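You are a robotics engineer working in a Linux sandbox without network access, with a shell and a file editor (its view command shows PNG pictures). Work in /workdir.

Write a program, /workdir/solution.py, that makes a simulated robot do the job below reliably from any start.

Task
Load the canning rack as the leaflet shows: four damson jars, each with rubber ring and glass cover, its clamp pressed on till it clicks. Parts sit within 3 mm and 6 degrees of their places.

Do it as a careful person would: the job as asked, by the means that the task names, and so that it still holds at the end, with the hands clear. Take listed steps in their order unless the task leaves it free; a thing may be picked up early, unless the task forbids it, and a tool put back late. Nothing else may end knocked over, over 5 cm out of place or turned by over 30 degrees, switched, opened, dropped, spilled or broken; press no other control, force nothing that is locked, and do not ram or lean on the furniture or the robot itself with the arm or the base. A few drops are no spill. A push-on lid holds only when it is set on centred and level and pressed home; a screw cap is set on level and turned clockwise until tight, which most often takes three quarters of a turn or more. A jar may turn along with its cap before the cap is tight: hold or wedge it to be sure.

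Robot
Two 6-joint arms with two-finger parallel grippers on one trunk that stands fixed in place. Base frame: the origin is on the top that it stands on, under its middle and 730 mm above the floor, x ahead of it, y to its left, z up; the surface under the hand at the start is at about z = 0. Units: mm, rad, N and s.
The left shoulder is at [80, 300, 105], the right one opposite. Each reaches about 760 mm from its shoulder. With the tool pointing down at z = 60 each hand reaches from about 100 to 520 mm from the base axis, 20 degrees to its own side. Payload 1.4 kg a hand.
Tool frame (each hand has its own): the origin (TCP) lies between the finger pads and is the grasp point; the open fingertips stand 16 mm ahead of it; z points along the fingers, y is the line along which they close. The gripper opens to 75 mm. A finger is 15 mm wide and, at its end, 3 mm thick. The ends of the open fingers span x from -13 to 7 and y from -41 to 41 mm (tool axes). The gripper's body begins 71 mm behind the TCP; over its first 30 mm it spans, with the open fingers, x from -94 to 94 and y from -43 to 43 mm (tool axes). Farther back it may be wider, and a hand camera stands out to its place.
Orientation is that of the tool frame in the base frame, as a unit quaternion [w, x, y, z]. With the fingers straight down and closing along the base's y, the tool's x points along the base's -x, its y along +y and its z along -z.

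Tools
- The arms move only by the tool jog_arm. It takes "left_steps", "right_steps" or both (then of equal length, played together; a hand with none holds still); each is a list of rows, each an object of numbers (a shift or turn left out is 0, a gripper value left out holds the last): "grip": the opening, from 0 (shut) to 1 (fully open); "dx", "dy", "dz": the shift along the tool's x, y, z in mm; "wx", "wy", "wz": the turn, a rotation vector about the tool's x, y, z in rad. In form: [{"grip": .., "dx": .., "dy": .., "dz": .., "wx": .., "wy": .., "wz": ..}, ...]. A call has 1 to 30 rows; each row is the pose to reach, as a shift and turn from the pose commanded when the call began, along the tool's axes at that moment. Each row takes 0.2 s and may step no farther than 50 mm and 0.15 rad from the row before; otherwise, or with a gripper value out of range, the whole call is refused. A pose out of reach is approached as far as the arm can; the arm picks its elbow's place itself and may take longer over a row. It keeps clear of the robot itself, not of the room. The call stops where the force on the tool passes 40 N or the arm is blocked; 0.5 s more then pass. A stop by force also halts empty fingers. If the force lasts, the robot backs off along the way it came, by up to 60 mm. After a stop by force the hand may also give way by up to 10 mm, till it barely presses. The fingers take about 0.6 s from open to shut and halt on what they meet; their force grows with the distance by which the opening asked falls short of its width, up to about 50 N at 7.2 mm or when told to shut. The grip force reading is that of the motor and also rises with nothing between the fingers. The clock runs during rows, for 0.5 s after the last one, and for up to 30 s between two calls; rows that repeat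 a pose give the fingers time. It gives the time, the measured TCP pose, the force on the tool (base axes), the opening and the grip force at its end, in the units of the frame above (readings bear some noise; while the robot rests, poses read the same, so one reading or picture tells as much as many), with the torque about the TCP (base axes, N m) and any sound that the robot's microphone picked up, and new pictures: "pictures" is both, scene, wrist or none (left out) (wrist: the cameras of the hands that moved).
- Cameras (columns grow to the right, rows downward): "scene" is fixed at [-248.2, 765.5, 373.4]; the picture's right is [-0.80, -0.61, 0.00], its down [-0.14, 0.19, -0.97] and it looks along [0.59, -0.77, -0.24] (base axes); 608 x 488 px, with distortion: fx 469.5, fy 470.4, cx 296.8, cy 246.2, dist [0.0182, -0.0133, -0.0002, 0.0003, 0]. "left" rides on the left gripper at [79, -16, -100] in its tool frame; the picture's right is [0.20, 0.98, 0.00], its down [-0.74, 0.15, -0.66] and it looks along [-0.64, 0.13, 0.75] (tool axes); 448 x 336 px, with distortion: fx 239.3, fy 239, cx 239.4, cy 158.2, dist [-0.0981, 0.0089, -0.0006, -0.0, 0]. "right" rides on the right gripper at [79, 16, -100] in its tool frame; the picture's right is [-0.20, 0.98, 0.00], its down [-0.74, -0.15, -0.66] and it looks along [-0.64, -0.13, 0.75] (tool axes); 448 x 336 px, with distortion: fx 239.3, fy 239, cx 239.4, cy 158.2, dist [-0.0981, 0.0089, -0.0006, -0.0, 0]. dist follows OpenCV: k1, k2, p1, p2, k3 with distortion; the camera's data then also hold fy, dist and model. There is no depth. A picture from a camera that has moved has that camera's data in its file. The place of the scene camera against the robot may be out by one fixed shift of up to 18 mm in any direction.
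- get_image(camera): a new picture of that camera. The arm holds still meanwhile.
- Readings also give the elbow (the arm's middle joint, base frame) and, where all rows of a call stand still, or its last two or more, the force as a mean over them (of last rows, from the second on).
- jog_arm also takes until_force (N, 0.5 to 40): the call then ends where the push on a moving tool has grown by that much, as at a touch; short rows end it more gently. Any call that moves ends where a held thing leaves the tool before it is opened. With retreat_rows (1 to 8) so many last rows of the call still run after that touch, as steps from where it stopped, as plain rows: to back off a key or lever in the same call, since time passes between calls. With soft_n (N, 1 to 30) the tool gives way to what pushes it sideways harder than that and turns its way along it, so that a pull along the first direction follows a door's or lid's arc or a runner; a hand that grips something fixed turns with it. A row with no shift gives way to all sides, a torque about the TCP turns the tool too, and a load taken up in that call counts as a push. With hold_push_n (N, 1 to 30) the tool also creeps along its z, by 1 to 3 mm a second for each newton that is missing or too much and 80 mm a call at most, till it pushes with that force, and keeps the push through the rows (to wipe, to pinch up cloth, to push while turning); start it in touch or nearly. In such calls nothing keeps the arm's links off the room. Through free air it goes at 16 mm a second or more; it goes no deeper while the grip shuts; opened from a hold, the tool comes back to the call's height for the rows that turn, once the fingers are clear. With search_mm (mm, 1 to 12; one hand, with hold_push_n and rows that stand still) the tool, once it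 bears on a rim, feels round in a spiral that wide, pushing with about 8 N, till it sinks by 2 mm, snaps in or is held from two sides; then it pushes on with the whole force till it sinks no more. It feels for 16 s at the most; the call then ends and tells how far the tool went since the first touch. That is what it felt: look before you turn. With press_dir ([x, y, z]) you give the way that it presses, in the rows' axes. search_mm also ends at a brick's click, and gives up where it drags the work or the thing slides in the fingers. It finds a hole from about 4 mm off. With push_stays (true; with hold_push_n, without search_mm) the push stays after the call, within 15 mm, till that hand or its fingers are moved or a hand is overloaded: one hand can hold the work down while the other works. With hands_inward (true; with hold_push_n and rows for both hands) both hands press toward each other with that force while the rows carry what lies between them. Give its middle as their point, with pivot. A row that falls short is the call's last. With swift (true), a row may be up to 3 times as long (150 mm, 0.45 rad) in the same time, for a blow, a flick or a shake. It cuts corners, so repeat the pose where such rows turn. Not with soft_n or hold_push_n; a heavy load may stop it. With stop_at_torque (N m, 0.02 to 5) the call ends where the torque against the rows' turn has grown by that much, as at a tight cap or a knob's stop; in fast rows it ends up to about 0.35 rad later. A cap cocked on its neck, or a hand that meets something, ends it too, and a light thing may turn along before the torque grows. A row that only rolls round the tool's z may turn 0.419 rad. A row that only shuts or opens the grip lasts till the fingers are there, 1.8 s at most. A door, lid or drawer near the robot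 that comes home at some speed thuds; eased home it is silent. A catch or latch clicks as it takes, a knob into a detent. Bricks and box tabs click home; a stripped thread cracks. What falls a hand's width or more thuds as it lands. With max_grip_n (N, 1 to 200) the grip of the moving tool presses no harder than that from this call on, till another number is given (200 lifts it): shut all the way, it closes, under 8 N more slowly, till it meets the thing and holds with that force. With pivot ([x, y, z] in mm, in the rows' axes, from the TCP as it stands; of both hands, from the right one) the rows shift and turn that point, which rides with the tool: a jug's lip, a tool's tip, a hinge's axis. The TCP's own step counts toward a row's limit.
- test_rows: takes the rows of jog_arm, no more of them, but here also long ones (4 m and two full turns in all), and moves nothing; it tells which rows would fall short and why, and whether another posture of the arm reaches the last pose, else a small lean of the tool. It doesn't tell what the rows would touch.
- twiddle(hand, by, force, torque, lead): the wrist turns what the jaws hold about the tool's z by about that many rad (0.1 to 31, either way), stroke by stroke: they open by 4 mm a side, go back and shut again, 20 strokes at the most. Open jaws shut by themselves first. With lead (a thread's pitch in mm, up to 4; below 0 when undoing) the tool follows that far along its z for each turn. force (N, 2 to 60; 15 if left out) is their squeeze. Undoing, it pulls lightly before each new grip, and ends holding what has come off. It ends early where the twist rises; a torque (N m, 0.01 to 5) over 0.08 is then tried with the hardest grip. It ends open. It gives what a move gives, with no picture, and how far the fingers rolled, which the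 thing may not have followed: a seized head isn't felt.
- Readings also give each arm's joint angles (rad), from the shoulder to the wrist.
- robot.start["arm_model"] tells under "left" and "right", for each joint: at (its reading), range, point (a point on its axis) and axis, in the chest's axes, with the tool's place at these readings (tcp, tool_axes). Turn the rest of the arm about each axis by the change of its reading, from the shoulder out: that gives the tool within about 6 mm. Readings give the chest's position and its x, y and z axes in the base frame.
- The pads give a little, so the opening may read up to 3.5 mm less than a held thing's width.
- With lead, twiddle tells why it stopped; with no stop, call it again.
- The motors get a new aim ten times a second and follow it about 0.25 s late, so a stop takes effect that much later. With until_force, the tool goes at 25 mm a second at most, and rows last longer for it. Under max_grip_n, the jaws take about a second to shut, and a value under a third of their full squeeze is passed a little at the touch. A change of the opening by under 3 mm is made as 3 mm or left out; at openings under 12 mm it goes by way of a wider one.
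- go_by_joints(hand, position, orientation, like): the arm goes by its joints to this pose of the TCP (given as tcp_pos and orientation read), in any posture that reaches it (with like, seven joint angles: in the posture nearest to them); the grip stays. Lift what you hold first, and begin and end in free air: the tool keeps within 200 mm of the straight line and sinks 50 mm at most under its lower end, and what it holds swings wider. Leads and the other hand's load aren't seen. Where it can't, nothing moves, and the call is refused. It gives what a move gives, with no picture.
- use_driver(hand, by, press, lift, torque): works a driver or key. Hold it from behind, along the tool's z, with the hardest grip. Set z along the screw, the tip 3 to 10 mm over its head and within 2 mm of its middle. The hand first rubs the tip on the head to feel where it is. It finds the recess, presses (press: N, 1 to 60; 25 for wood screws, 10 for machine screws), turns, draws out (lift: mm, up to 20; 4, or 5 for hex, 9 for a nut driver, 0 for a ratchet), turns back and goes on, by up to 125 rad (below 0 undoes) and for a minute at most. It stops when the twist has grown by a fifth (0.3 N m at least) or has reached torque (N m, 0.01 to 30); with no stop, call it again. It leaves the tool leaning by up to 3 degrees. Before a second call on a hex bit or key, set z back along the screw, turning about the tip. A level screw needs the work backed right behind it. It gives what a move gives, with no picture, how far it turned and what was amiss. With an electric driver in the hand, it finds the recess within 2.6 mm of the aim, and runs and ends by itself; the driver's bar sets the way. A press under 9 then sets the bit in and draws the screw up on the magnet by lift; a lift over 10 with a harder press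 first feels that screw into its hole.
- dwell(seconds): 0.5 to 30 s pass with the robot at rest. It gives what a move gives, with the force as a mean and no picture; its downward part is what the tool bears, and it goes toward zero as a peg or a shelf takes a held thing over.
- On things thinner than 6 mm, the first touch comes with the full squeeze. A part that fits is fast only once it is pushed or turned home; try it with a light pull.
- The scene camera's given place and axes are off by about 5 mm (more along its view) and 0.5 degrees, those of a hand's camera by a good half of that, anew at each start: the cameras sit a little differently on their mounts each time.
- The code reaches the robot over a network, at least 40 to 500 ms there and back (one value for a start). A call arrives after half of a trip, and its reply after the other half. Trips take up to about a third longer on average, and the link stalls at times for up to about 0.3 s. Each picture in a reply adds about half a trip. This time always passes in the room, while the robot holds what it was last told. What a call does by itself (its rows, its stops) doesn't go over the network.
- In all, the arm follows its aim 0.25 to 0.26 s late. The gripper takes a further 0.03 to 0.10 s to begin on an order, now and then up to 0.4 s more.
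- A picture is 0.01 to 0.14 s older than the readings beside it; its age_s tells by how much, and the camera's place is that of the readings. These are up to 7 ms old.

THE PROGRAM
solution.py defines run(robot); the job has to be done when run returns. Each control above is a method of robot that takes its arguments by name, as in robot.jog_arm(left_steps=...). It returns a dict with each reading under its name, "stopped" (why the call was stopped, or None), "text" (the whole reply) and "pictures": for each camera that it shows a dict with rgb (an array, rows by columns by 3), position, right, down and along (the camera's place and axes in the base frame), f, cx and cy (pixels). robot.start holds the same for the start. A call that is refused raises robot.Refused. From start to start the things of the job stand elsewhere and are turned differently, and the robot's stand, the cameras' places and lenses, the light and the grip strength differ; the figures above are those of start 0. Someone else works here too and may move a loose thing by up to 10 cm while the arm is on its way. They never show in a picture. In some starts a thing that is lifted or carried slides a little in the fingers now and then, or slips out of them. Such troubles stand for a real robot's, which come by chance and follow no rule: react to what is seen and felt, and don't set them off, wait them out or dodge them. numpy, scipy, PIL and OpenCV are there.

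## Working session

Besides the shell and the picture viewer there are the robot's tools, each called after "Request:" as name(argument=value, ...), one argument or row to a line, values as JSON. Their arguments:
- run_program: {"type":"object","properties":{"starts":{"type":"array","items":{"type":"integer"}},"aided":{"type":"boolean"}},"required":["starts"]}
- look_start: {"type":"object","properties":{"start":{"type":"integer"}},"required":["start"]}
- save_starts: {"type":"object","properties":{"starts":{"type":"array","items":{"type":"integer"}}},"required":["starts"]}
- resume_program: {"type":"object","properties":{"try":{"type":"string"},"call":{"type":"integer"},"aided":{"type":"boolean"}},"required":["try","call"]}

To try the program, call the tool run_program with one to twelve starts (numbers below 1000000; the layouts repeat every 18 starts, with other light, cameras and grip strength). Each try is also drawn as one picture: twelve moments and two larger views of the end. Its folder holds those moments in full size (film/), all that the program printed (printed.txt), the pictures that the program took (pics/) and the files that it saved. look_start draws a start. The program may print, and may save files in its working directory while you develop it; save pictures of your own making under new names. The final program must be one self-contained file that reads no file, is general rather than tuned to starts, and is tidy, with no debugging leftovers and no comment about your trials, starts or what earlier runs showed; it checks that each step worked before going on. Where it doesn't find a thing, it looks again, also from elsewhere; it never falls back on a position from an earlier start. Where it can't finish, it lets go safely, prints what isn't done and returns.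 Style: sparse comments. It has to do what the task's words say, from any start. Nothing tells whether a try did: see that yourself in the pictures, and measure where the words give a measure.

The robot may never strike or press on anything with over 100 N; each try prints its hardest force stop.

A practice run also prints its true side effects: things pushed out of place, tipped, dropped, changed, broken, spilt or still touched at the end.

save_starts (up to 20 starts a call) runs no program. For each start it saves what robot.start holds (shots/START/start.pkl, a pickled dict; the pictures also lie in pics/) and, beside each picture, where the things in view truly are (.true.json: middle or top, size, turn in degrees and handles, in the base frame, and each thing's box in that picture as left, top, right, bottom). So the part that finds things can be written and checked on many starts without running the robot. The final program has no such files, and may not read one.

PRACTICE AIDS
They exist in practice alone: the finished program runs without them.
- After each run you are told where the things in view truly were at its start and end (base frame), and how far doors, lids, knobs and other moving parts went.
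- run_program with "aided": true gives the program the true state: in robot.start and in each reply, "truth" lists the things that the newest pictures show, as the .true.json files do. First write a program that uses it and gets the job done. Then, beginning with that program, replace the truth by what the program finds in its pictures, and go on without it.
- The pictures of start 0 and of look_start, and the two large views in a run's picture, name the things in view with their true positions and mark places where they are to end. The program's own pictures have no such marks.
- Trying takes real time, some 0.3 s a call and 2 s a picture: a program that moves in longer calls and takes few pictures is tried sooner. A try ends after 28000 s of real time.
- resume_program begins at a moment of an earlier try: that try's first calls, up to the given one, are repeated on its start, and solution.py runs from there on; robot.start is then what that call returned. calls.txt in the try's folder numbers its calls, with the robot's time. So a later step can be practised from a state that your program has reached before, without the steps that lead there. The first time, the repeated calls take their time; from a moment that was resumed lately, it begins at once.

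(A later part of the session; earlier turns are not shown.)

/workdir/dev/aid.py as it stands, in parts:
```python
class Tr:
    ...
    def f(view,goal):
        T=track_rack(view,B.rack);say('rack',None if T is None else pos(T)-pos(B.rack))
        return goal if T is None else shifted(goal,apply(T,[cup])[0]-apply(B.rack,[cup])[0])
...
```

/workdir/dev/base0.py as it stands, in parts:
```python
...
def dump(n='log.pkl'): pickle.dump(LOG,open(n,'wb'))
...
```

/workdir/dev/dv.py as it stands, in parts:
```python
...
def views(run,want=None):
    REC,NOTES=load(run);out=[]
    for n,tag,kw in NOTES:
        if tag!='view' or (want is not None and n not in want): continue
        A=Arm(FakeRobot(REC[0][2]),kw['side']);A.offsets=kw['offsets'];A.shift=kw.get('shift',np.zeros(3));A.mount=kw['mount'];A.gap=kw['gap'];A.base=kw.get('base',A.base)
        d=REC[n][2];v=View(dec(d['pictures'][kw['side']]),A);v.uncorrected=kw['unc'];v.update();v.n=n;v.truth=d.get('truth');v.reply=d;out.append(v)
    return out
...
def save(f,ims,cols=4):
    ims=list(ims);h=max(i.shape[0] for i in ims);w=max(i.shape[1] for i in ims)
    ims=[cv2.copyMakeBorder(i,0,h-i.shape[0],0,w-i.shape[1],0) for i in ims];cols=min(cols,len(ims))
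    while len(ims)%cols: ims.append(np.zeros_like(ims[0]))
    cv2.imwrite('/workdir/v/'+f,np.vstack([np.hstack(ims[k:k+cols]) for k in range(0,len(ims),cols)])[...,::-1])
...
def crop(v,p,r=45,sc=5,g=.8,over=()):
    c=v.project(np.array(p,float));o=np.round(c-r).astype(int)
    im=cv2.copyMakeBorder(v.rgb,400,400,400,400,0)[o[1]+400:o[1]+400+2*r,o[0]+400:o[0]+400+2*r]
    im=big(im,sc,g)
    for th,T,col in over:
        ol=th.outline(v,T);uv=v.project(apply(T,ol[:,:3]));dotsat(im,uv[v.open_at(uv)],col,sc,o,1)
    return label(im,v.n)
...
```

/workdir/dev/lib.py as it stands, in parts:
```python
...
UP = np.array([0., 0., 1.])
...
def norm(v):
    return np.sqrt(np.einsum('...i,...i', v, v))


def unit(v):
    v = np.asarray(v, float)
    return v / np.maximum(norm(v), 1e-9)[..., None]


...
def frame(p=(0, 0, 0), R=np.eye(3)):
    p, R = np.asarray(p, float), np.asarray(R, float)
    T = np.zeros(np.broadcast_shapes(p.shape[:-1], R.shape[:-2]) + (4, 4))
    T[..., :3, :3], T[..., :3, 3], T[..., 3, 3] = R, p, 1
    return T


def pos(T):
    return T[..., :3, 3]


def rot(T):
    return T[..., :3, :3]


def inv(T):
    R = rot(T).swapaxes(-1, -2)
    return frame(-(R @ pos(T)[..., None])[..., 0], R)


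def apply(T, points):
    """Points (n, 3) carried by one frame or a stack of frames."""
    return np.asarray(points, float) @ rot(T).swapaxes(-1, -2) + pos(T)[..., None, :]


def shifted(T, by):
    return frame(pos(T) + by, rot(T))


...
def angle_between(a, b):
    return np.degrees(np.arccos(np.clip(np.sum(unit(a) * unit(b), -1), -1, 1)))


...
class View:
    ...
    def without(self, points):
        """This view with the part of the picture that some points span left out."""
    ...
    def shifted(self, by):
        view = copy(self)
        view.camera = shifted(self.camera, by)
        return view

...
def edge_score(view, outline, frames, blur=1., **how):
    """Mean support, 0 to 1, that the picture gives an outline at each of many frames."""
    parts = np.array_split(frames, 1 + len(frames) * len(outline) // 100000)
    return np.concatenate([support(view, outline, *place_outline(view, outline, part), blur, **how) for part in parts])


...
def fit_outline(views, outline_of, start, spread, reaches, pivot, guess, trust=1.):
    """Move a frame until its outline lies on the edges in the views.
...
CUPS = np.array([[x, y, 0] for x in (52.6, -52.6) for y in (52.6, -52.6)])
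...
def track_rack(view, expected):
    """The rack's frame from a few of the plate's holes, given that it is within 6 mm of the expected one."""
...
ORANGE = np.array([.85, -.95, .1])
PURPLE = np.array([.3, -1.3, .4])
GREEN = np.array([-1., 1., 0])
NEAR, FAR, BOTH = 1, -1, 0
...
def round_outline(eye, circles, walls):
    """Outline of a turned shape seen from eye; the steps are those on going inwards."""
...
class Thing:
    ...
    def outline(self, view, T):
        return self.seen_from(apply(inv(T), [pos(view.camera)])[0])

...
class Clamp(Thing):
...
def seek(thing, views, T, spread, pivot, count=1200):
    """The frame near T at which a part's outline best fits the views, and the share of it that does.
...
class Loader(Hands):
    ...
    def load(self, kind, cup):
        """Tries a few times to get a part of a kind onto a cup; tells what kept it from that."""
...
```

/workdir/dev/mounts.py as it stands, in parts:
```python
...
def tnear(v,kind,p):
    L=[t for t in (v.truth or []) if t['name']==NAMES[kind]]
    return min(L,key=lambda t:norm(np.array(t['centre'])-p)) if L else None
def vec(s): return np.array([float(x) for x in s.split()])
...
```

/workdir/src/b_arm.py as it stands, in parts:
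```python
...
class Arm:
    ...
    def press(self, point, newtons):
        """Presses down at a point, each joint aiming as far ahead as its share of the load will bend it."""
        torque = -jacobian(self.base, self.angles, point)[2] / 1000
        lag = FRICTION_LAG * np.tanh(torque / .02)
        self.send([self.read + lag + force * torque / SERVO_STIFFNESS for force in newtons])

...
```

View /workdir/v/a.png

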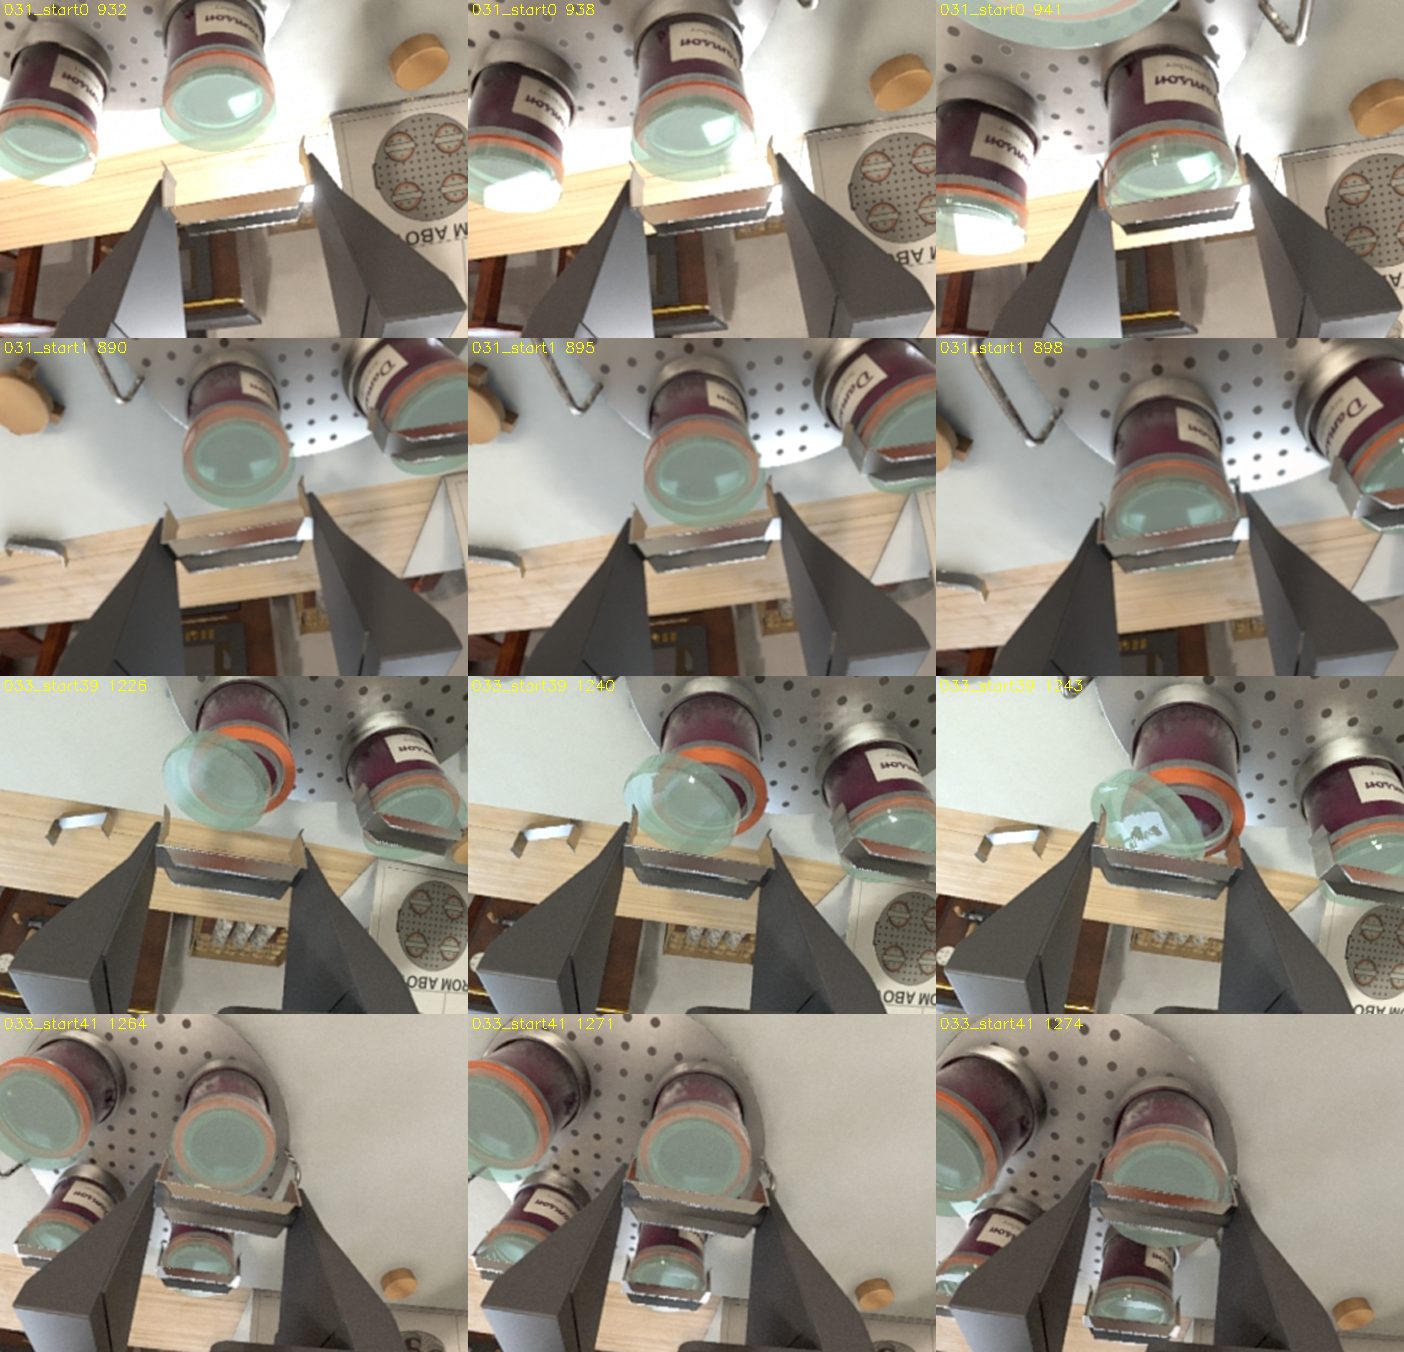

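```bash
cd /workdir && cat > /tmp/b.py <<'E'
import sys;sys.path.insert(0,'/workdir/dev')
from mounts import *
P=pickle.load(open('/workdir/v/cases_clamp.pkl','rb'))
class Stack(Thing):
    low,high,radius=0,77,29
    def __init__(s,parts): s.parts=parts
    def seen_from(s,eye):
        o=[]
        if 'j' in s.parts:
            slant = angle_between(eye - [0, 0, 50], UP)
            o.append(round_outline(eye,[(27.3, 58, NEAR, -PURPLE)]*int(slant>32),[(26.2, 20, 56, PURPLE)] * int(slant > 38)) if slant>32 else np.zeros((0,9)))
        if 'r' in s.parts: o.append(round_outline(eye,[(28.5,65,NEAR,ORANGE),(28.5,67.5,FAR,ORANGE),(23,67.5,NEAR,-ORANGE),(23,65,FAR,-ORANGE)],[]))
        if 'n' in s.parts: o.append(round_outline(eye,[(28.5,65,NEAR,ORANGE)],[]))
        if 'c' in s.parts: o.append(round_outline(eye,[(29,76.3,FAR,GREEN)],[]))
        return np.concatenate(o)
res={}
cl=Clamp(None)
for c in P:
    h,e,d=c['views']
    tj=tnear(e,'jar',c['want']);tc=tnear(e,'glass jar cover'[-5:],c['want'])
    if not tj or not tc or norm(np.array(tj['centre'])[:2]-c['want'][:2])>8 or norm(np.array(tc['centre'])-np.array(tj['centre'])-[0,0,37])>3 or abs(tj['centre'][2]-53)>1: continue
    cups=apply(c['rack'],CUPS);cup=cups[np.argmin(norm(cups[:,:2]-c['want'][:2]))]
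    for tag,v in (('h',h),('e',e),('d',d)):
        t=tnear(v,'clamp',c['want']);tj=tnear(v,'jar',c['want'])
        T=v.tool@inv(c['hold']);mid=apply(T,[cl.centre])[0]
        true=(np.array(tj['centre'])-t['centre'])[:2]
        add=lambda k,p,s=1:res.setdefault(tag+k,[]).append(np.r_[(p-mid)[:2]-true,s])
        add('0',c['want'])
        w=v.without(apply(T,cl.corners))
        R=track_rack(w,c['rack'])
        if R is not None: add('rack',pos(R@inv(c['rack'])@frame(cup+[0,0,77])))
        for parts in ('jrc','rc','jnc'):
            for sz in (.5,2):
                S,share=seek(Stack(parts),[w],frame(cup),[4,4,sz,.5,.5,0],cup+[0,0,70],300)
                add(f'{parts}{sz}',apply(S,[[0,0,70]])[0],share)
for k,r in res.items():
    r=np.array(r);print(k.ljust(8),len(r),'mean',r.mean(0),'sd',r.std(0),'max',np.abs(r[:,:2]).max(0),'p90',np.percentile(np.abs(r[:,:2]),90,axis=0),'minshare',r[:,2].min().round(2))
E
time python3 /tmp/b.py
```

```text
h0       79 mean [-0.28  0.11  1.  ] sd [2.48 0.8  0.  ] max [13.98  2.06] p90 [2.97 1.25] minshare 1.0
hrack    77 mean [-0.2   0.11  1.  ] sd [2.43 0.8  0.  ] max [13.99  2.05] p90 [2.71 1.25] minshare 1.0
hjrc0.5  79 mean [-0.86 -0.07  0.53] sd [2.35 0.66 0.08] max [13.51  1.68] p90 [3.14 1.04] minshare 0.33
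hjrc2    79 mean [-0.93 -0.07  0.54] sd [2.36 0.68 0.09] max [13.31  1.99] p90 [3.18 1.07] minshare 0.34
hrc0.5   79 mean [-0.74 -0.07  0.55] sd [2.35 0.68 0.08] max [13.48  1.68] p90 [3.2  1.13] minshare 0.35
hrc2     79 mean [-0.78 -0.08  0.57] sd [2.35 0.7  0.08] max [13.24  1.92] p90 [2.9  1.19] minshare 0.37
hjnc0.5  79 mean [-0.74 -0.05  0.59] sd [2.35 0.65 0.09] max [13.51  1.74] p90 [3.14 1.01] minshare 0.4
hjnc2    79 mean [-0.78 -0.05  0.6 ] sd [2.36 0.67 0.09] max [13.42  1.86] p90 [3.11 1.  ] minshare 0.42
e0       79 mean [0.   0.23 1.  ] sd [2.51 1.05 0.  ] max [14.68  3.2 ] p90 [2.87 1.66] minshare 1.0
erack    78 mean [-0.09  0.09  1.  ] sd [2.45 0.73 0.  ] max [14.09  2.03] p90 [2.49 1.11] minshare 1.0
ejrc0.5  79 mean [-0.65 -0.08  0.57] sd [2.35 0.66 0.09] max [13.72  2.11] p90 [3.13 1.1 ] minshare 0.3
ejrc2    79 mean [-0.61 -0.11  0.58] sd [2.37 0.66 0.09] max [13.8   2.29] p90 [2.89 1.01] minshare 0.39
erc0.5   79 mean [-0.61 -0.12  0.63] sd [2.4  0.67 0.11] max [13.64  2.21] p90 [3.33 1.04] minshare 0.35
erc2     79 mean [-0.59 -0.17  0.64] sd [2.4  0.68 0.1 ] max [13.68  2.41] p90 [3.32 1.16] minshare 0.39
ejnc0.5  79 mean [-0.55 -0.06  0.61] sd [2.36 0.63 0.1 ] max [13.75  2.04] p90 [3.09 0.94] minshare 0.32
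ejnc2    79 mean [-0.53 -0.09  0.62] sd [2.35 0.62 0.09] max [13.74  2.33] p90 [2.68 0.92] minshare 0.41
d0       79 mean [0.3  0.22 1.  ] sd [2.22 0.71 0.  ] max [11.49  1.74] p90 [2.82 1.26] minshare 1.0
drack    79 mean [0.17 0.07 1.  ] sd [2.07 0.78 0.  ] max [10.38  2.13] p90 [2.78 1.16] minshare 1.0
djrc0.5  79 mean [-0.43  0.01  0.41] sd [2.7  0.72 0.08] max [16.18  2.43] p90 [3.11 1.15] minshare 0.23
djrc2    79 mean [-0.6   0.01  0.44] sd [2.45 0.72 0.08] max [14.62  2.26] p90 [2.91 1.14] minshare 0.22
drc0.5   79 mean [-1.27 -0.12  0.3 ] sd [3.81 0.85 0.12] max [18.63  3.06] p90 [3.5  1.27] minshare 0.0
drc2     79 mean [-2.07 -0.04  0.33] sd [4.46 0.9  0.1 ] max [15.96  2.75] p90 [10.43  1.51] minshare 0.03
djnc0.5  79 mean [-0.37  0.09  0.51] sd [2.63 0.72 0.09] max [16.06  2.13] p90 [2.87 1.13] minshare 0.34
djnc2    79 mean [-0.56  0.05  0.55] sd [2.44 0.67 0.1 ] max [14.66  2.06] p90 [2.8 1. ] minshare 0.35
real	0m58.651s
user	0m57.725s
sys	0m0.563s
```

```bash
cd /workdir && cat > /tmp/c.py <<'E'
import sys;sys.path.insert(0,'/workdir/dev')
from mounts import *
P=pickle.load(open('/workdir/v/cases_clamp.pkl','rb'))
cl=Clamp(None)
for i,c in enumerate(P):
    h,e,d=c['views']
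    tj=tnear(e,'jar',c['want']);tc=tnear(e,'cover',c['want'])
    if not tj or not tc or norm(np.array(tj['centre'])[:2]-c['want'][:2])>8 or norm(np.array(tc['centre'])-np.array(tj['centre'])-[0,0,37])>3 or abs(tj['centre'][2]-53)>1: continue
    v=e;t=tnear(v,'clamp',c['want']);T=v.tool@inv(c['hold']);mid=apply(T,[cl.centre])[0]
    true=(np.array(tj['centre'])-t['centre'])
    err=(c['want']-mid)[:2]-true[:2]
    if abs(err[0])>1.9 or i%8==0: print(i,c['run'][:3],c['run'][9:],c['n'],'err',err,'clamp est-true',mid-t['centre'],'want-true',(c['want']-tj['centre'])[:2],'tilt',t['tilt'],round(angle_between(T[:3,2],UP),1),'ray',unit(mid-pos(v.camera)),'gap',v.gap,'down',c['down'][2])
E
python3 /tmp/c.py
```

```text
0 031 0 938 err [1.06 1.74] clamp est-true [ 0.96 -1.09  1.71] want-true [2.02 0.65] tilt 0 0.3 ray [ 0.87 -0.11 -0.48] gap 63.0 down 3.0
7 031 1 1098 err [14.68 -1.  ] clamp est-true [-15.03   0.6   10.52] want-true [-0.35 -0.4 ] tilt 89 0.9 ray [ 0.77 -0.11 -0.63] gap 64.3 down 3.41
8 031 1 1121 err [ 3.04 -1.39] clamp est-true [-3.81  0.49  0.94] want-true [-0.77 -0.9 ] tilt 6 0.9 ray [ 0.96 -0.1  -0.24] gap 64.3 down 2.56
13 031 4 1151 err [-2.51 -1.21] clamp est-true [ 2.16  0.28 -1.29] want-true [-0.35 -0.93] tilt 0 0.7 ray [ 0.74  0.09 -0.67] gap 63.0 down 1.0
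15 031 5 2011 err [-2.33  0.23] clamp est-true [4.89 0.76 2.29] want-true [2.56 0.99] tilt 0 0.3 ray [ 0.74  0.1  -0.67] gap 62.9 down 3.53
16 031 5 2084 err [ 6.69 -0.24] clamp est-true [-4.27 -0.6   4.3 ] want-true [ 2.42 -0.84] tilt 10 0.5 ray [ 0.86 -0.13 -0.5 ] gap 64.0 down 9.03
17 031 5 2093 err [ 7.54 -1.08] clamp est-true [-5.69 -0.01  5.4 ] want-true [ 1.85 -1.09] tilt 10 0.1 ray [ 0.86 -0.13 -0.5 ] gap 64.0 down 8.61
24 031 7 1005 err [2.79 0.45] clamp est-true [-1.82 -0.21  1.21] want-true [0.97 0.24] tilt 3 0.6 ray [ 0.71 -0.11 -0.7 ] gap 62.7 down 4.2
26 031 7 1175 err [-1.91  0.7 ] clamp est-true [0.77 0.2  0.36] want-true [-1.14  0.9 ] tilt 3 1.1 ray [ 0.75 -0.12 -0.65] gap 63.0 down 1.99
36 033 39 1734 err [-4.02 -0.12] clamp est-true [ 5.38  1.08 -1.82] want-true [1.36 0.96] tilt 2 0.2 ray [ 0.86 -0.13 -0.49] gap 63.5 down -1.13
38 033 39 1777 err [-2.87  1.62] clamp est-true [ 5.97  1.27 -0.63] want-true [3.1  2.89] tilt 0 0.6 ray [ 0.87 -0.14 -0.47] gap 63.0 down -1.61
40 033 41 936 err [ 0.88 -0.84] clamp est-true [ 2.41 -0.57  1.26] want-true [ 3.29 -1.41] tilt 1 0.3 ray [ 0.95 -0.12 -0.3 ] gap 62.6 down 2.9
43 033 41 1060 err [-2.07  1.66] clamp est-true [ 3.43 -0.62 -0.37] want-true [1.36 1.04] tilt 2 0.7 ray [ 0.8  -0.12 -0.59] gap 63.0 down 2.5
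46 033 41 1316 err [ 2.02 -0.54] clamp est-true [ 0.15 -0.44  0.56] want-true [ 2.17 -0.98] tilt 2 0.9 ray [ 0.76 -0.12 -0.64] gap 62.6 down 2.16
48 033 42 1016 err [-0.16  0.9 ] clamp est-true [ 0.77 -0.55 -0.13] want-true [0.61 0.35] tilt 1 0.9 ray [ 0.72 -0.11 -0.68] gap 63.0 down 1.94
52 033 44 853 err [-2.73  0.72] clamp est-true [ 3.13 -1.37  1.95] want-true [ 0.4  -0.65] tilt 0 0.5 ray [ 0.87 -0.12 -0.48] gap 62.9 down 2.15
55 033 44 1035 err [ 2.22 -0.23] clamp est-true [ 2.02 -1.83  1.39] want-true [ 4.24 -2.06] tilt 1 0.6 ray [ 0.75 -0.11 -0.65] gap 62.9 down 2.07
56 033 44 1112 err [-0.13  0.3 ] clamp est-true [ 1.91 -1.44 -0.81] want-true [ 1.78 -1.14] tilt 6 0.7 ray [ 0.76 -0.12 -0.64] gap 62.9 down 3.19
57 033 45 931 err [ 2.69 -0.33] clamp est-true [ 0.4  -0.92  0.63] want-true [ 3.09 -1.25] tilt 2 0.6 ray [ 0.74 -0.14 -0.66] gap 62.9 down 2.99
64 033 46 1207 err [0.62 1.64] clamp est-true [-0.27 -0.48  0.8 ] want-true [0.35 1.16] tilt 2 0.6 ray [ 0.75 -0.11 -0.65] gap 63.0 down 2.46
69 033 48 1118 err [-3.27  0.76] clamp est-true [ 2.79  0.33 -0.7 ] want-true [-0.48  1.09] tilt 2 0.6 ray [ 0.75  0.11 -0.66] gap 62.8 down -0.57
70 033 48 1140 err [-2.71 -1.63] clamp est-true [ 2.27  0.41 -0.51] want-true [-0.44 -1.22] tilt 2 0.5 ray [ 0.76  0.11 -0.65] gap 62.8 down 0.71
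71 033 48 1163 err [-2.89  1.2 ] clamp est-true [ 2.97  0.25 -1.13] want-true [0.08 1.45] tilt 2 0.5 ray [ 0.77  0.11 -0.63] gap 62.8 down 0.13
72 033 48 1359 err [-1.41 -0.54] clamp est-true [1.53 0.78 0.95] want-true [0.12 0.24] tilt 2 0.5 ray [ 0.95  0.11 -0.31] gap 62.8 down 1.77
88 033 50 1199 err [-1.14 -0.04] clamp est-true [ 0.45 -0.51  0.68] want-true [-0.69 -0.55] tilt 2 0.4 ray [ 0.83 -0.09 -0.54] gap 62.8 down 1.55
92 033 51 1138 err [-3.57  0.79] clamp est-true [ 3.66 -1.66  1.46] want-true [ 0.09 -0.87] tilt 0 0.3 ray [ 0.86 -0.1  -0.5 ] gap 62.8 down 1.29
94 033 51 1318 err [-2.35  0.6 ] clamp est-true [ 3.06 -2.06 -0.45] want-true [ 0.71 -1.46] tilt 1 0.8 ray [ 0.87 -0.11 -0.49] gap 62.8 down -0.22
96 033 52 894 err [-1.43  0.03] clamp est-true [ 1.05 -0.47 -0.02] want-true [-0.38 -0.44] tilt 1 0.3 ray [ 0.76 -0.12 -0.64] gap 63.1 down 1.97
136 033 53 3306 err [0.19 0.22] clamp est-true [ 0.88 -0.68  0.13] want-true [ 1.07 -0.46] tilt 2 0.9 ray [ 0.76 -0.12 -0.64] gap 62.8 down 1.24
```

```bash
cd /workdir && cat > /tmp/d.py <<'E'
import sys;sys.path.insert(0,'/workdir/dev')
from mounts import *
for kind,z0 in (('jar',53),('ring',83),('cover',90),('clamp',88)):
    good=[];bad=[]
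    for d in sorted(glob.glob('/workdir/runs/03[13]_start*')):
        run=d.split('/')[-1];R=None
        for l in open(d+'/out.txt'):
            m=re.match(r'\[(\d+)\] check '+kind+r' \[([^\]]*)\] (\S+) (\S+) TRUE \[([^\]]*)\] t(\S+)',l)
            if not m: continue
            if R is None: R,N=load(run)
            c=np.array(eval(m[5]),float);s=vec(m[2]);t=float(m[6])
            J=[np.array(x['centre']) for x in R[int(m[1])][2]['truth'] if x['name']=='damson jar'];j=min(J,key=lambda p:norm((p-c)[:2]))
            row=(run[2:3]+run[9:],int(m[1]),round(norm(s[:2]),1),s[2],float(m[3]),float(m[4]),'true',(c-j)[:2].tolist(),c[2]-z0,t)
            (good if c[2]==z0 and t<2 else bad).append(row)
    g=np.array([r[2:6] for r in good]);print(kind,len(good),'good: xy,z,tilt,share pct 1,50,95,100\n',np.percentile(g,[0,50,95,100],axis=0).T.round(2).tolist())
    for r in sorted(good,key=lambda r:-r[2])[:3]: print('   worst good',*r)
    for r in sorted(bad,key=lambda r:r[2])[:7]: print('   bad',*r)
    print('   nbad',len(bad))
E
python3 /tmp/d.py
```

```text
jar 72 good: xy,z,tilt,share pct 1,50,95,100
 [[0.2, 0.9, 2.3, 3.2], [-0.65, -0.02, 0.34, 0.5], [0.03, 0.43, 1.15, 1.49], [0.45, 0.58, 0.67, 0.74]]
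   worst good 14 187 3.2 0.5 1.15 0.45 true [0.0, 0.0] 0.0 0.0
   worst good 346 371 2.5 -0.49 0.78 0.65 true [0.0, 0.0] 0.0 0.0
   worst good 352 231 2.5 0.12 0.99 0.47 true [0.0, 0.0] 0.0 0.0
   nbad 0
ring 73 good: xy,z,tilt,share pct 1,50,95,100
 [[0.1, 1.0, 1.54, 2.1], [-0.72, 0.1, 0.67, 1.23], [0.15, 1.21, 2.31, 3.37], [0.55, 0.71, 0.79, 0.82]]
   worst good 341 618 2.1 0.68 0.2 0.74 true [1.0, 0.0] 0.0 0.0
   worst good 346 690 2.1 -0.03 1.78 0.73 true [1.0, 0.0] 0.0 0.0
   worst good 13 924 1.6 0.67 0.54 0.69 true [-1.0, 0.0] 0.0 0.0
   bad 11 329 0.0 2.54 5.39 0.84 true [2.0, 0.0] 3.0 6.0
   bad 11 504 0.2 2.43 3.93 0.83 true [0.0, -1.0] 3.0 6.0
   bad 347 374 0.2 2.53 4.26 0.83 true [1.0, -1.0] 3.0 6.0
   bad 17 610 0.3 2.75 6.64 0.84 true [-1.0, -1.0] 3.0 7.0
   bad 345 584 0.4 2.33 5.99 0.81 true [0.0, -1.0] 3.0 6.0
   bad 11 414 0.5 2.19 5.39 0.83 true [1.0, 1.0] 3.0 6.0
   bad 17 349 0.6 2.65 4.9 0.81 true [0.0, -1.0] 3.0 6.0
   nbad 27
cover 67 good: xy,z,tilt,share pct 1,50,95,100
 [[0.1, 1.3, 2.5, 2.8], [-0.67, -0.07, 0.42, 0.71], [0.03, 0.92, 2.35, 3.13], [0.47, 0.7, 0.79, 0.88]]
   worst good 10 728 2.8 -0.02 2.06 0.56 true [1.0, -1.0] 0.0 0.0
   worst good 15 1087 2.8 -0.06 0.13 0.51 true [-1.0, 0.0] 0.0 0.0
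   worst good 342 853 2.5 -0.17 0.82 0.61 true [1.0, 0.0] 0.0 0.0
   bad 351 885 1.4 0.57 0.4 0.77 true [0.0, 3.0] 1.0 3.0
   bad 353 770 3.1 0.89 2.1 0.67 true [4.0, -1.0] 2.0 4.0
   bad 351 861 3.8 1.37 4.04 0.82 true [5.0, 2.0] 2.0 5.0
   bad 15 1578 4.5 1.73 4.34 0.86 true [5.0, -2.0] 2.0 5.0
   bad 15 1144 7.0 0.79 3.74 0.61 true [-9.0, -3.0] 1.0 10.0
   bad 15 1174 9.2 -3.67 10.35 0.29 true [50.0, 4.0] -48.0 134.0
   bad 15 1335 9.2 -0.17 2.93 0.62 true [-7.0, -8.0] 1.0 11.0
   nbad 7Traceback (most recent call last):
  File "/tmp/d.py", line 12, in <module>
    J=[np.array(x['centre']) for x in R[int(m[1])][2]['truth'] if x['name']=='damson jar'];j=min(J,key=lambda p:norm((p-c)[:2]))
                                                                                             ~~~^^^^^^^^^^^^^^^^^^^^^^^^^^^^^^^^
ValueError: min() iterable argument is empty
```

```bash
cd /workdir && cat > /tmp/e.py <<'E'
import sys;sys.path.insert(0,'/workdir/dev')
from mounts import *
class Stack(Thing):
    low,high,radius=0,77,29
    def __init__(s,parts): s.parts=parts
    def seen_from(s,eye):
        o=[]
        slant = angle_between(eye - [0, 0, 50], UP)
        if 'j' in s.parts and slant>32: o.append(round_outline(eye,[(27.3, 58, NEAR, -PURPLE)],[(26.2, 20, 56, PURPLE)] * int(slant > 38)))
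        if 'n' in s.parts: o.append(round_outline(eye,[(28.5,65,NEAR,ORANGE)],[]))
        if 'c' in s.parts: o.append(round_outline(eye,[(29,76.3,FAR,GREEN)],[]))
        return np.concatenate(o)
P=pickle.load(open('/workdir/v/cases_clamp.pkl','rb'));cl=Clamp(None);res={};K=[]
for run in sorted({c['run'] for c in P}):
    cs=[c for c in P if c['run']==run]
    pr=[int(m[1]) for l in open(f'/workdir/runs/{run}/out.txt') for m in [re.match(r'\[(\d+)\] press',l)] if m]
    V={v.n:v for v in views(run,set(pr))}
    for c in cs:
        h,e,d=c['views'];ns=[n for n in pr if d.n<n<=d.n+11]
        if not ns: continue
        v=V[ns[-1]] if len(ns)==4 else V[ns[0]]
        tj=tnear(v,'jar',c['want']);tc=tnear(v,'cover',c['want']);t=tnear(v,'clamp',c['want'])
        if not tj or not tc or norm(np.array(tj['centre'])[:2]-c['want'][:2])>8 or norm(np.array(tc['centre'])-np.array(tj['centre'])-[0,0,37])>4 or abs(tj['centre'][2]-53)>1 or t['tilt']>20: continue
        v.reply=None;v.arm.robot=None
        cups=apply(c['rack'],CUPS);cup=cups[np.argmin(norm(cups[:,:2]-c['want'][:2]))]
        true=(np.array(tj['centre'])-t['centre'])[:2];K.append(dict(c,views=None,v=v,cup=cup,true=true))
pickle.dump(K,open('/workdir/v/press.pkl','wb'))
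for c in K:
    v,cup,true=c['v'],c['cup'],c['true']
    T=v.tool@inv(c['hold']);w=v.without(apply(T,cl.corners))
    R=track_rack(w,c['rack']);tg={}
    if R is not None: tg['rack']=pos(R@inv(c['rack'])@frame(cup+[0,0,77]))
    for parts in ('jn','jnc'):
        S,share=seek(Stack(parts),[w],frame(cup),[3,3,.5,.3,.3,0],cup+[0,0,70],300);tg[parts]=apply(S,[[0,0,77]])[0]
    for k,p in tg.items():
        ray=unit(apply(T,[[0,0,3]])[0]-pos(v.camera))
        T0=shifted(T,ray*(p[2]-T[2,3])/ray[2])
        res.setdefault(k+' ray',[]).append(np.r_[(p-pos(T0))[:2]-true,1])
        C,share=seek(cl,[v],shifted(T,[0,0,p[2]-T[2,3]]),[4,1.5,.2,1,3,2],pos(T),400)
        res.setdefault(k+' fit',[]).append(np.r_[(p-pos(C))[:2]-true,share])
        res.setdefault(k+' raw',[]).append(np.r_[(p-pos(T))[:2]-true,1])
for k,r in res.items():
    r=np.array(r);print(k.ljust(9),len(r),'mean',r.mean(0),'sd',r.std(0),'max',np.abs(r[:,:2]).max(0),'p90',np.percentile(np.abs(r[:,:2]),90,axis=0),'minshare',r[:,2].min().round(2))
r=np.array(res['jn fit'])
for c,x in zip(K,r):
    if abs(c['true'][0])>2 or abs(x[0])>1.8: print(c['run'],c['v'].n,c['true'],x)
E
time python3 /tmp/e.py
```

```text
rack ray  58 mean [-1.1   0.04  1.  ] sd [1.69 0.82 0.  ] max [7.55 3.34] p90 [3.34 1.17] minshare 1.0
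rack fit  58 mean [-0.78 -0.03  0.72] sd [1.07 0.75 0.06] max [4.31 1.67] p90 [1.83 1.26] minshare 0.59
rack raw  58 mean [0.2 0.  1. ] sd [0.98 0.71 0.  ] max [2.77 1.58] p90 [1.52 1.09] minshare 1.0
jn ray    84 mean [ 3.89 -0.24  1.  ] sd [8.47 1.89 0.  ] max [25.51  5.57] p90 [18.71  3.27] minshare 1.0
jn fit    84 mean [0.58 0.13 0.67] sd [4.37 1.11 0.11] max [16.36  2.91] p90 [8.47 1.92] minshare 0.36
jn raw    84 mean [-1.35 -0.03  1.  ] sd [2.95 0.98 0.  ] max [9.67 2.58] p90 [4.95 1.72] minshare 1.0
jnc ray   84 mean [ 3.08 -0.18  1.  ] sd [7.98 1.76 0.  ] max [24.71  5.34] p90 [17.49  3.29] minshare 1.0
jnc fit   84 mean [-0.14  0.22  0.67] sd [4.2  1.16 0.11] max [15.1   3.79] p90 [7.85 2.11] minshare 0.33
jnc raw   84 mean [-2.12  0.03  1.  ] sd [2.88 1.02 0.  ] max [13.94  2.6 ] p90 [4.95 1.81] minshare 1.0
031_start1 821 [0. 0.] [ 4.91 -0.05  0.76]
031_start1 1126 [-1.  0.] [2.54 0.16 0.86]
031_start3 1312 [0. 0.] [-2.14 -1.65  0.71]
031_start4 1053 [0. 0.] [-2.27  0.28  0.67]
031_start5 2016 [0. 0.] [-2.2  -0.56  0.76]
031_start5 2098 [-7.  1.] [-8.51  1.32  0.48]
031_start5 2107 [-7.  2.] [11.07  0.54  0.55]
031_start7 902 [0. 0.] [ 8.37 -1.5   0.74]
031_start7 1180 [0. 0.] [-2.41 -0.18  0.84]
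033_start39 1748 [5. 1.] [ 1.78 -0.23  0.36]
033_start39 1769 [5. 1.] [ 1.38 -0.48  0.43]
033_start39 1791 [5. 1.] [ 0.6  -0.47  0.41]
033_start39 1851 [1. 0.] [-2.39 -1.88  0.69]
033_start41 941 [1. 0.] [-1.94  0.57  0.75]
033_start41 1015 [5. 1.] [3.82 2.91 0.56]
033_start41 1047 [6. 1.] [4.07 2.22 0.57]
033_start41 1074 [ 4. -1.] [9.04 2.29 0.6 ]
033_start41 1176 [1. 0.] [ 4.77 -0.73  0.62]
033_start42 918 [0. 0.] [-2.65  1.26  0.77]
033_start42 1021 [0. 0.] [ 7.67 -0.9   0.74]
033_start42 1136 [0. 0.] [-1.83  0.4   0.6 ]
033_start42 1250 [3. 0.] [2.03 2.17 0.72]
033_start42 1262 [0. 0.] [-2.34  0.1   0.73]
033_start44 867 [4. 0.] [13.75  0.08  0.52]
033_start45 1005 [0. 0.] [-2.52  0.86  0.68]
033_start45 1301 [4. 0.] [1.99 2.87 0.64]
033_start46 1121 [0. 0.] [-2.06  0.53  0.75]
033_start47 1253 [0. 0.] [-2.55  0.64  0.77]
033_start48 1132 [5. 0.] [-2.49 -0.52  0.57]
033_start48 1154 [3. 2.] [11.67 -1.55  0.52]
033_start48 1177 [ 5. -1.] [ 6.33 -0.38  0.51]
033_start48 1364 [0. 0.] [ 3.63 -0.77  0.76]
033_start48 1416 [0. 0.] [2.21 0.41 0.58]
033_start48 1443 [0. 0.] [-8.66 -2.53  0.56]
033_start48 1470 [0. 0.] [-8.84 -1.54  0.52]
033_start50 1083 [0. 0.] [8.96 0.9  0.62]
033_start50 1355 [0. 0.] [-2.3  -1.73  0.66]
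033_start51 1056 [0. 0.] [8.3  0.69 0.78]
033_start51 1143 [ 3. -1.] [1.95 1.94 0.66]
033_start51 1332 [3. 1.] [4.14 1.03 0.43]
033_start52 1178 [0. 0.] [-2.54 -0.13  0.78]
033_start53 1058 [1. 0.] [16.36  0.31  0.56]
033_start53 3230 [-4.  2.] [ 4.11 -1.09  0.58]
033_start53 3311 [0. 0.] [-2.34 -0.04  0.82]
real	0m25.454s
user	0m24.227s
sys	0m1.102s
```

```bash
cd /workdir && cat > /tmp/f.py <<'E'
import sys;sys.path.insert(0,'/workdir/dev')
from mounts import *
P=pickle.load(open('/workdir/v/cases_clamp.pkl','rb'));cl=Clamp(None);ims=[]
for i in (69,36,92,57):
    c=P[i];v=c['views'][0];T=v.tool@inv(c['hold']);p=apply(T,[cl.centre])[0]
    for over in ([],[(cl,T,(0,255,0))]):
        im=crop(v,p,88,4,.7,over);ims.append(im[190:530])
    print(i,c['run'],v.n,pos(c['hold']))
save('a.png',ims,2)
E
python3 /tmp/f.py
```

```text
69 033_start48 1104 [0.07 2.57 2.49]
36 033_start39 1729 [-0.01  5.07  1.59]
92 033_start51 1135 [0.1  4.83 1.72]
57 033_start45 928 [0.09 2.87 1.8 ]
```

View /workdir/v/a.png

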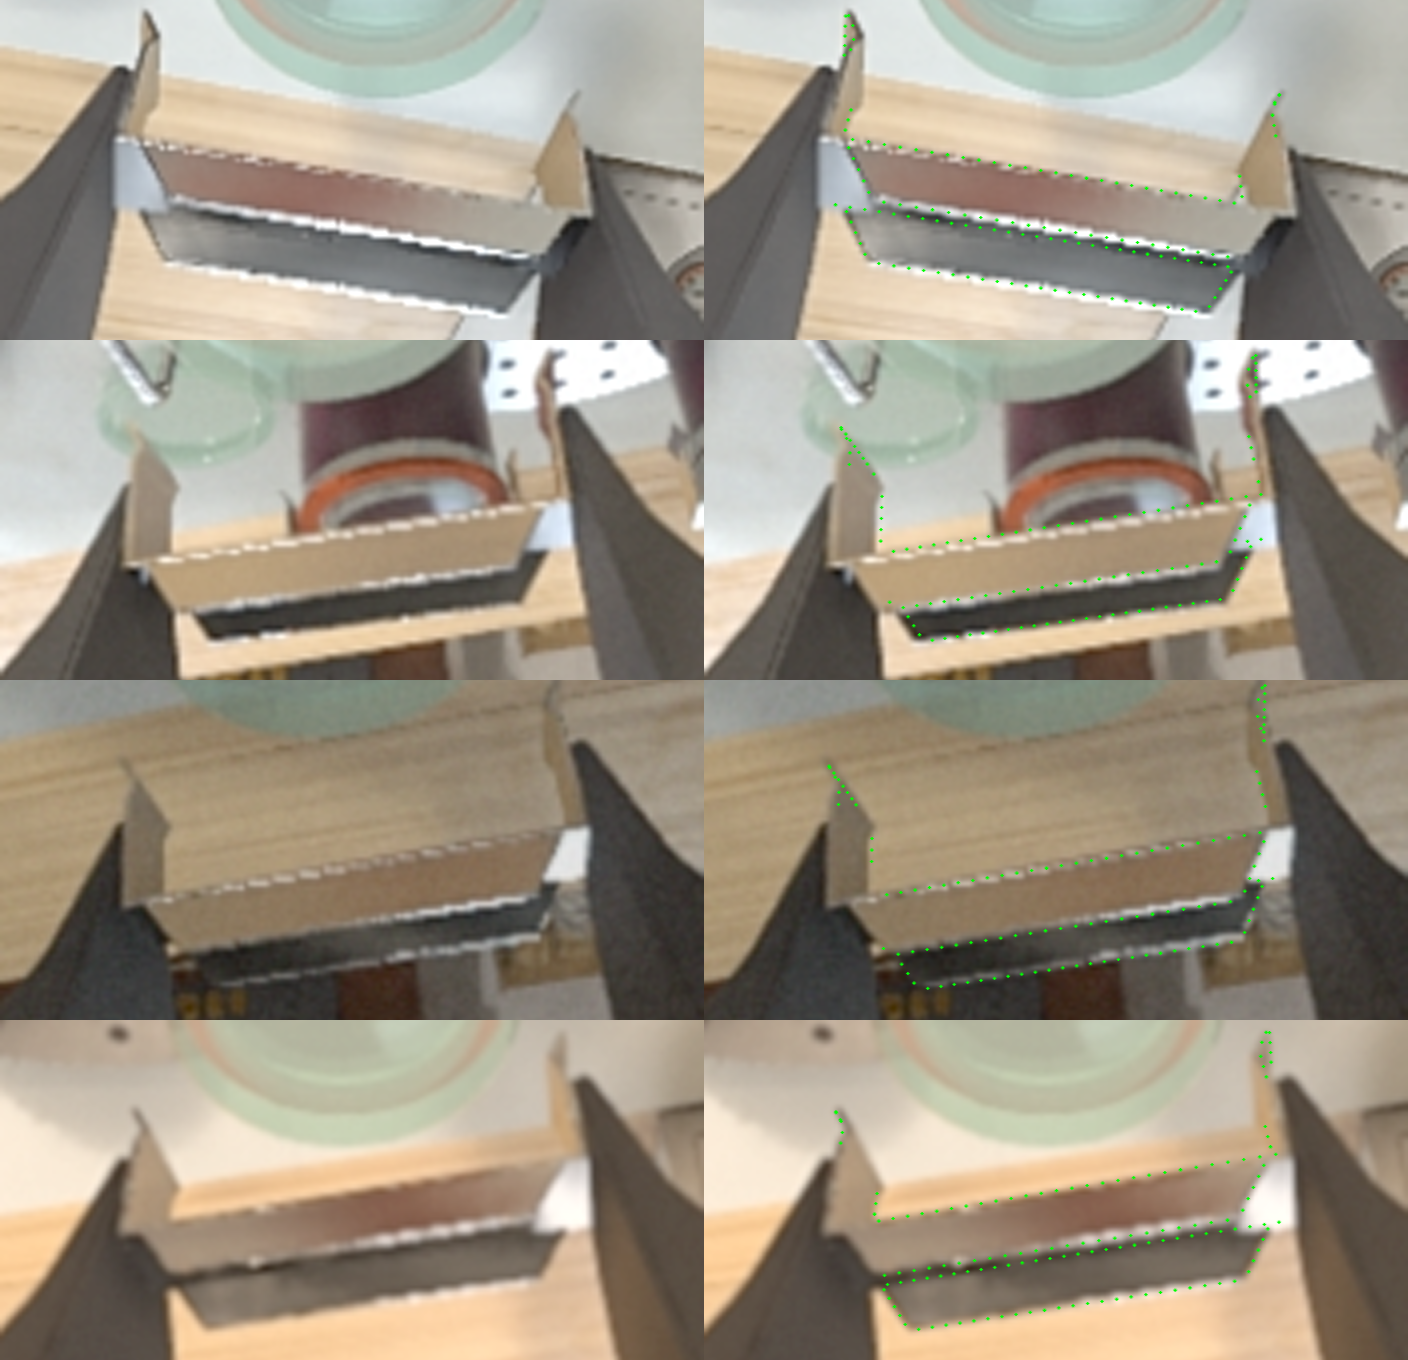

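```bash
cd /workdir && cat > /tmp/g.py <<'E'
import sys;sys.path.insert(0,'/workdir/dev')
from mounts import *
P=pickle.load(open('/workdir/v/cases_clamp.pkl','rb'));cl=Clamp(None);res={};ids=[]
def along(v,T,trust,sig=4,side=.7,rotn=1.5,reach=(2,1.5,1.5),opened=False):
    p=apply(T,[cl.centre])[0];ray=unit(p-pos(v.camera))
    if opened: v=copy(v);v.free=np.ones_like(v.free)
    S=np.zeros((6,5));S[:3,0]=ray*sig;S[:3,1]=side*v.tool[:3,0];S[:3,2]=side*v.tool[:3,2];S[:3,3]=.5*v.tool[:3,1];S[3:,4]=rotn*v.tool[:3,1]
    fits=[fit_outline([v],cl.outline,T,S,reach,p,np.r_[ray*d,0,0,0],trust) for d in (-4,-2,0,2,4)]
    return max(fits,key=lambda f:f[1])
def scan(v,T,opened=False,blur=.8):
    p=apply(T,[cl.centre])[0];ray=unit(p-pos(v.camera))
    if opened: v=copy(v);v.free=np.ones_like(v.free)
    g=np.array(list(product(np.arange(-6,6.1,.5),(-.6,-.3,0,.3,.6),(-.4,-.2,0,.2,.4))))
    F=shifted(T,g@np.array([ray,v.tool[:3,1],np.cross(ray,v.tool[:3,1])])) if 0 else frame(pos(T)+g@np.array([ray,v.tool[:3,1],np.cross(ray,v.tool[:3,1])]),rot(T))
    s=edge_score(v,cl.outline(v,T),F,blur,cap=.12)
    return F[s.argmax()],s.max()
for i,c in enumerate(P):
    h,e,d=c['views']
    tj=tnear(e,'jar',c['want']);tc=tnear(e,'cover',c['want']);t=tnear(e,'clamp',c['want'])
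    if not tj or not tc or norm(np.array(tj['centre'])[:2]-c['want'][:2])>8 or abs(tj['centre'][2]-53)>1 or t['tilt']>8: continue
    cups=apply(c['rack'],CUPS);cup=cups[np.argmin(norm(cups[:,:2]-c['want'][:2]))]
    true=(np.array(tj['centre'])-t['centre'])[:2]
    Te=e.tool@inv(c['hold']);R=track_rack(e.without(apply(Te,cl.corners)),c['rack'])
    if R is None: continue
    target=pos(R@inv(c['rack'])@frame(cup+[0,0,77]));ids.append(i)
    def add(k,v,T,s=1): res.setdefault(k,[]).append(np.r_[(target-apply(e.tool@inv(v.tool)@T,[cl.centre])[0])[:2]-true,s])
    T=h.tool@inv(c['hold']);add('now',h,T)
    add('tr1',h,*along(h,T,1));add('tr1 open',h,*along(h,T,1,opened=True));add('tr.15',h,*along(h,T,.15));add('tr1 e',e,*along(e,Te,1))
    add('scan',h,*scan(h,T));add('scan open',h,*scan(h,T,True));add('scan e',e,*scan(e,Te))
res['mean2']=(np.array(res['tr1'])+res['tr1 e'])/2
for k,r in res.items():
    r=np.array(r);print(k.ljust(9),len(r),'mean',r.mean(0),'sd',r.std(0),'max',np.abs(r[:,:2]).max(0),'p90',np.percentile(np.abs(r[:,:2]),90,axis=0),'worst',[ids[k] for k in np.argsort(-np.abs(r[:,0]))[:5]])
E
time python3 /tmp/g.py
```

```text
now       84 mean [-0.49  0.07  1.  ] sd [1.36 0.74 0.  ] max [4.27 2.03] p90 [2.37 1.17] worst [36, 8, 38, 32, 71]
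tr1       84 mean [-0.41  0.11  0.72] sd [1.46 0.79 0.06] max [6.61 2.11] p90 [2.18 1.36] worst [8, 36, 71, 13, 11]
tr1 open  84 mean [0.45 0.02 0.67] sd [1.73 0.81 0.06] max [5.53 2.13] p90 [2.79 1.23] worst [8, 51, 71, 9, 135]
tr.15     84 mean [-0.51  0.09  0.72] sd [1.33 0.77 0.06] max [5.19 2.07] p90 [2.13 1.26] worst [8, 36, 71, 32, 38]
tr1 e     84 mean [-0.36  0.09  0.72] sd [1.52 0.79 0.06] max [6.46 2.09] p90 [2.38 1.33] worst [8, 13, 38, 11, 98]
scan      84 mean [-0.38  0.11  0.66] sd [1.54 0.83 0.06] max [7.88 2.25] p90 [2.28 1.24] worst [8, 60, 69, 13, 100]
scan open 84 mean [ 0.39 -0.03  0.63] sd [1.1  1.11 0.06] max [2.85 6.1 ] p90 [1.99 1.25] worst [57, 100, 134, 69, 13]
scan e    84 mean [-0.39  0.04  0.66] sd [1.34 0.99 0.07] max [5.42 4.46] p90 [2.01 1.38] worst [8, 36, 92, 13, 32]
mean2     84 mean [-0.39  0.1   0.72] sd [1.43 0.79 0.06] max [6.54 2.09] p90 [2.13 1.34] worst [8, 36, 13, 38, 11]
real	0m13.144s
user	0m12.741s
sys	0m0.410s
```

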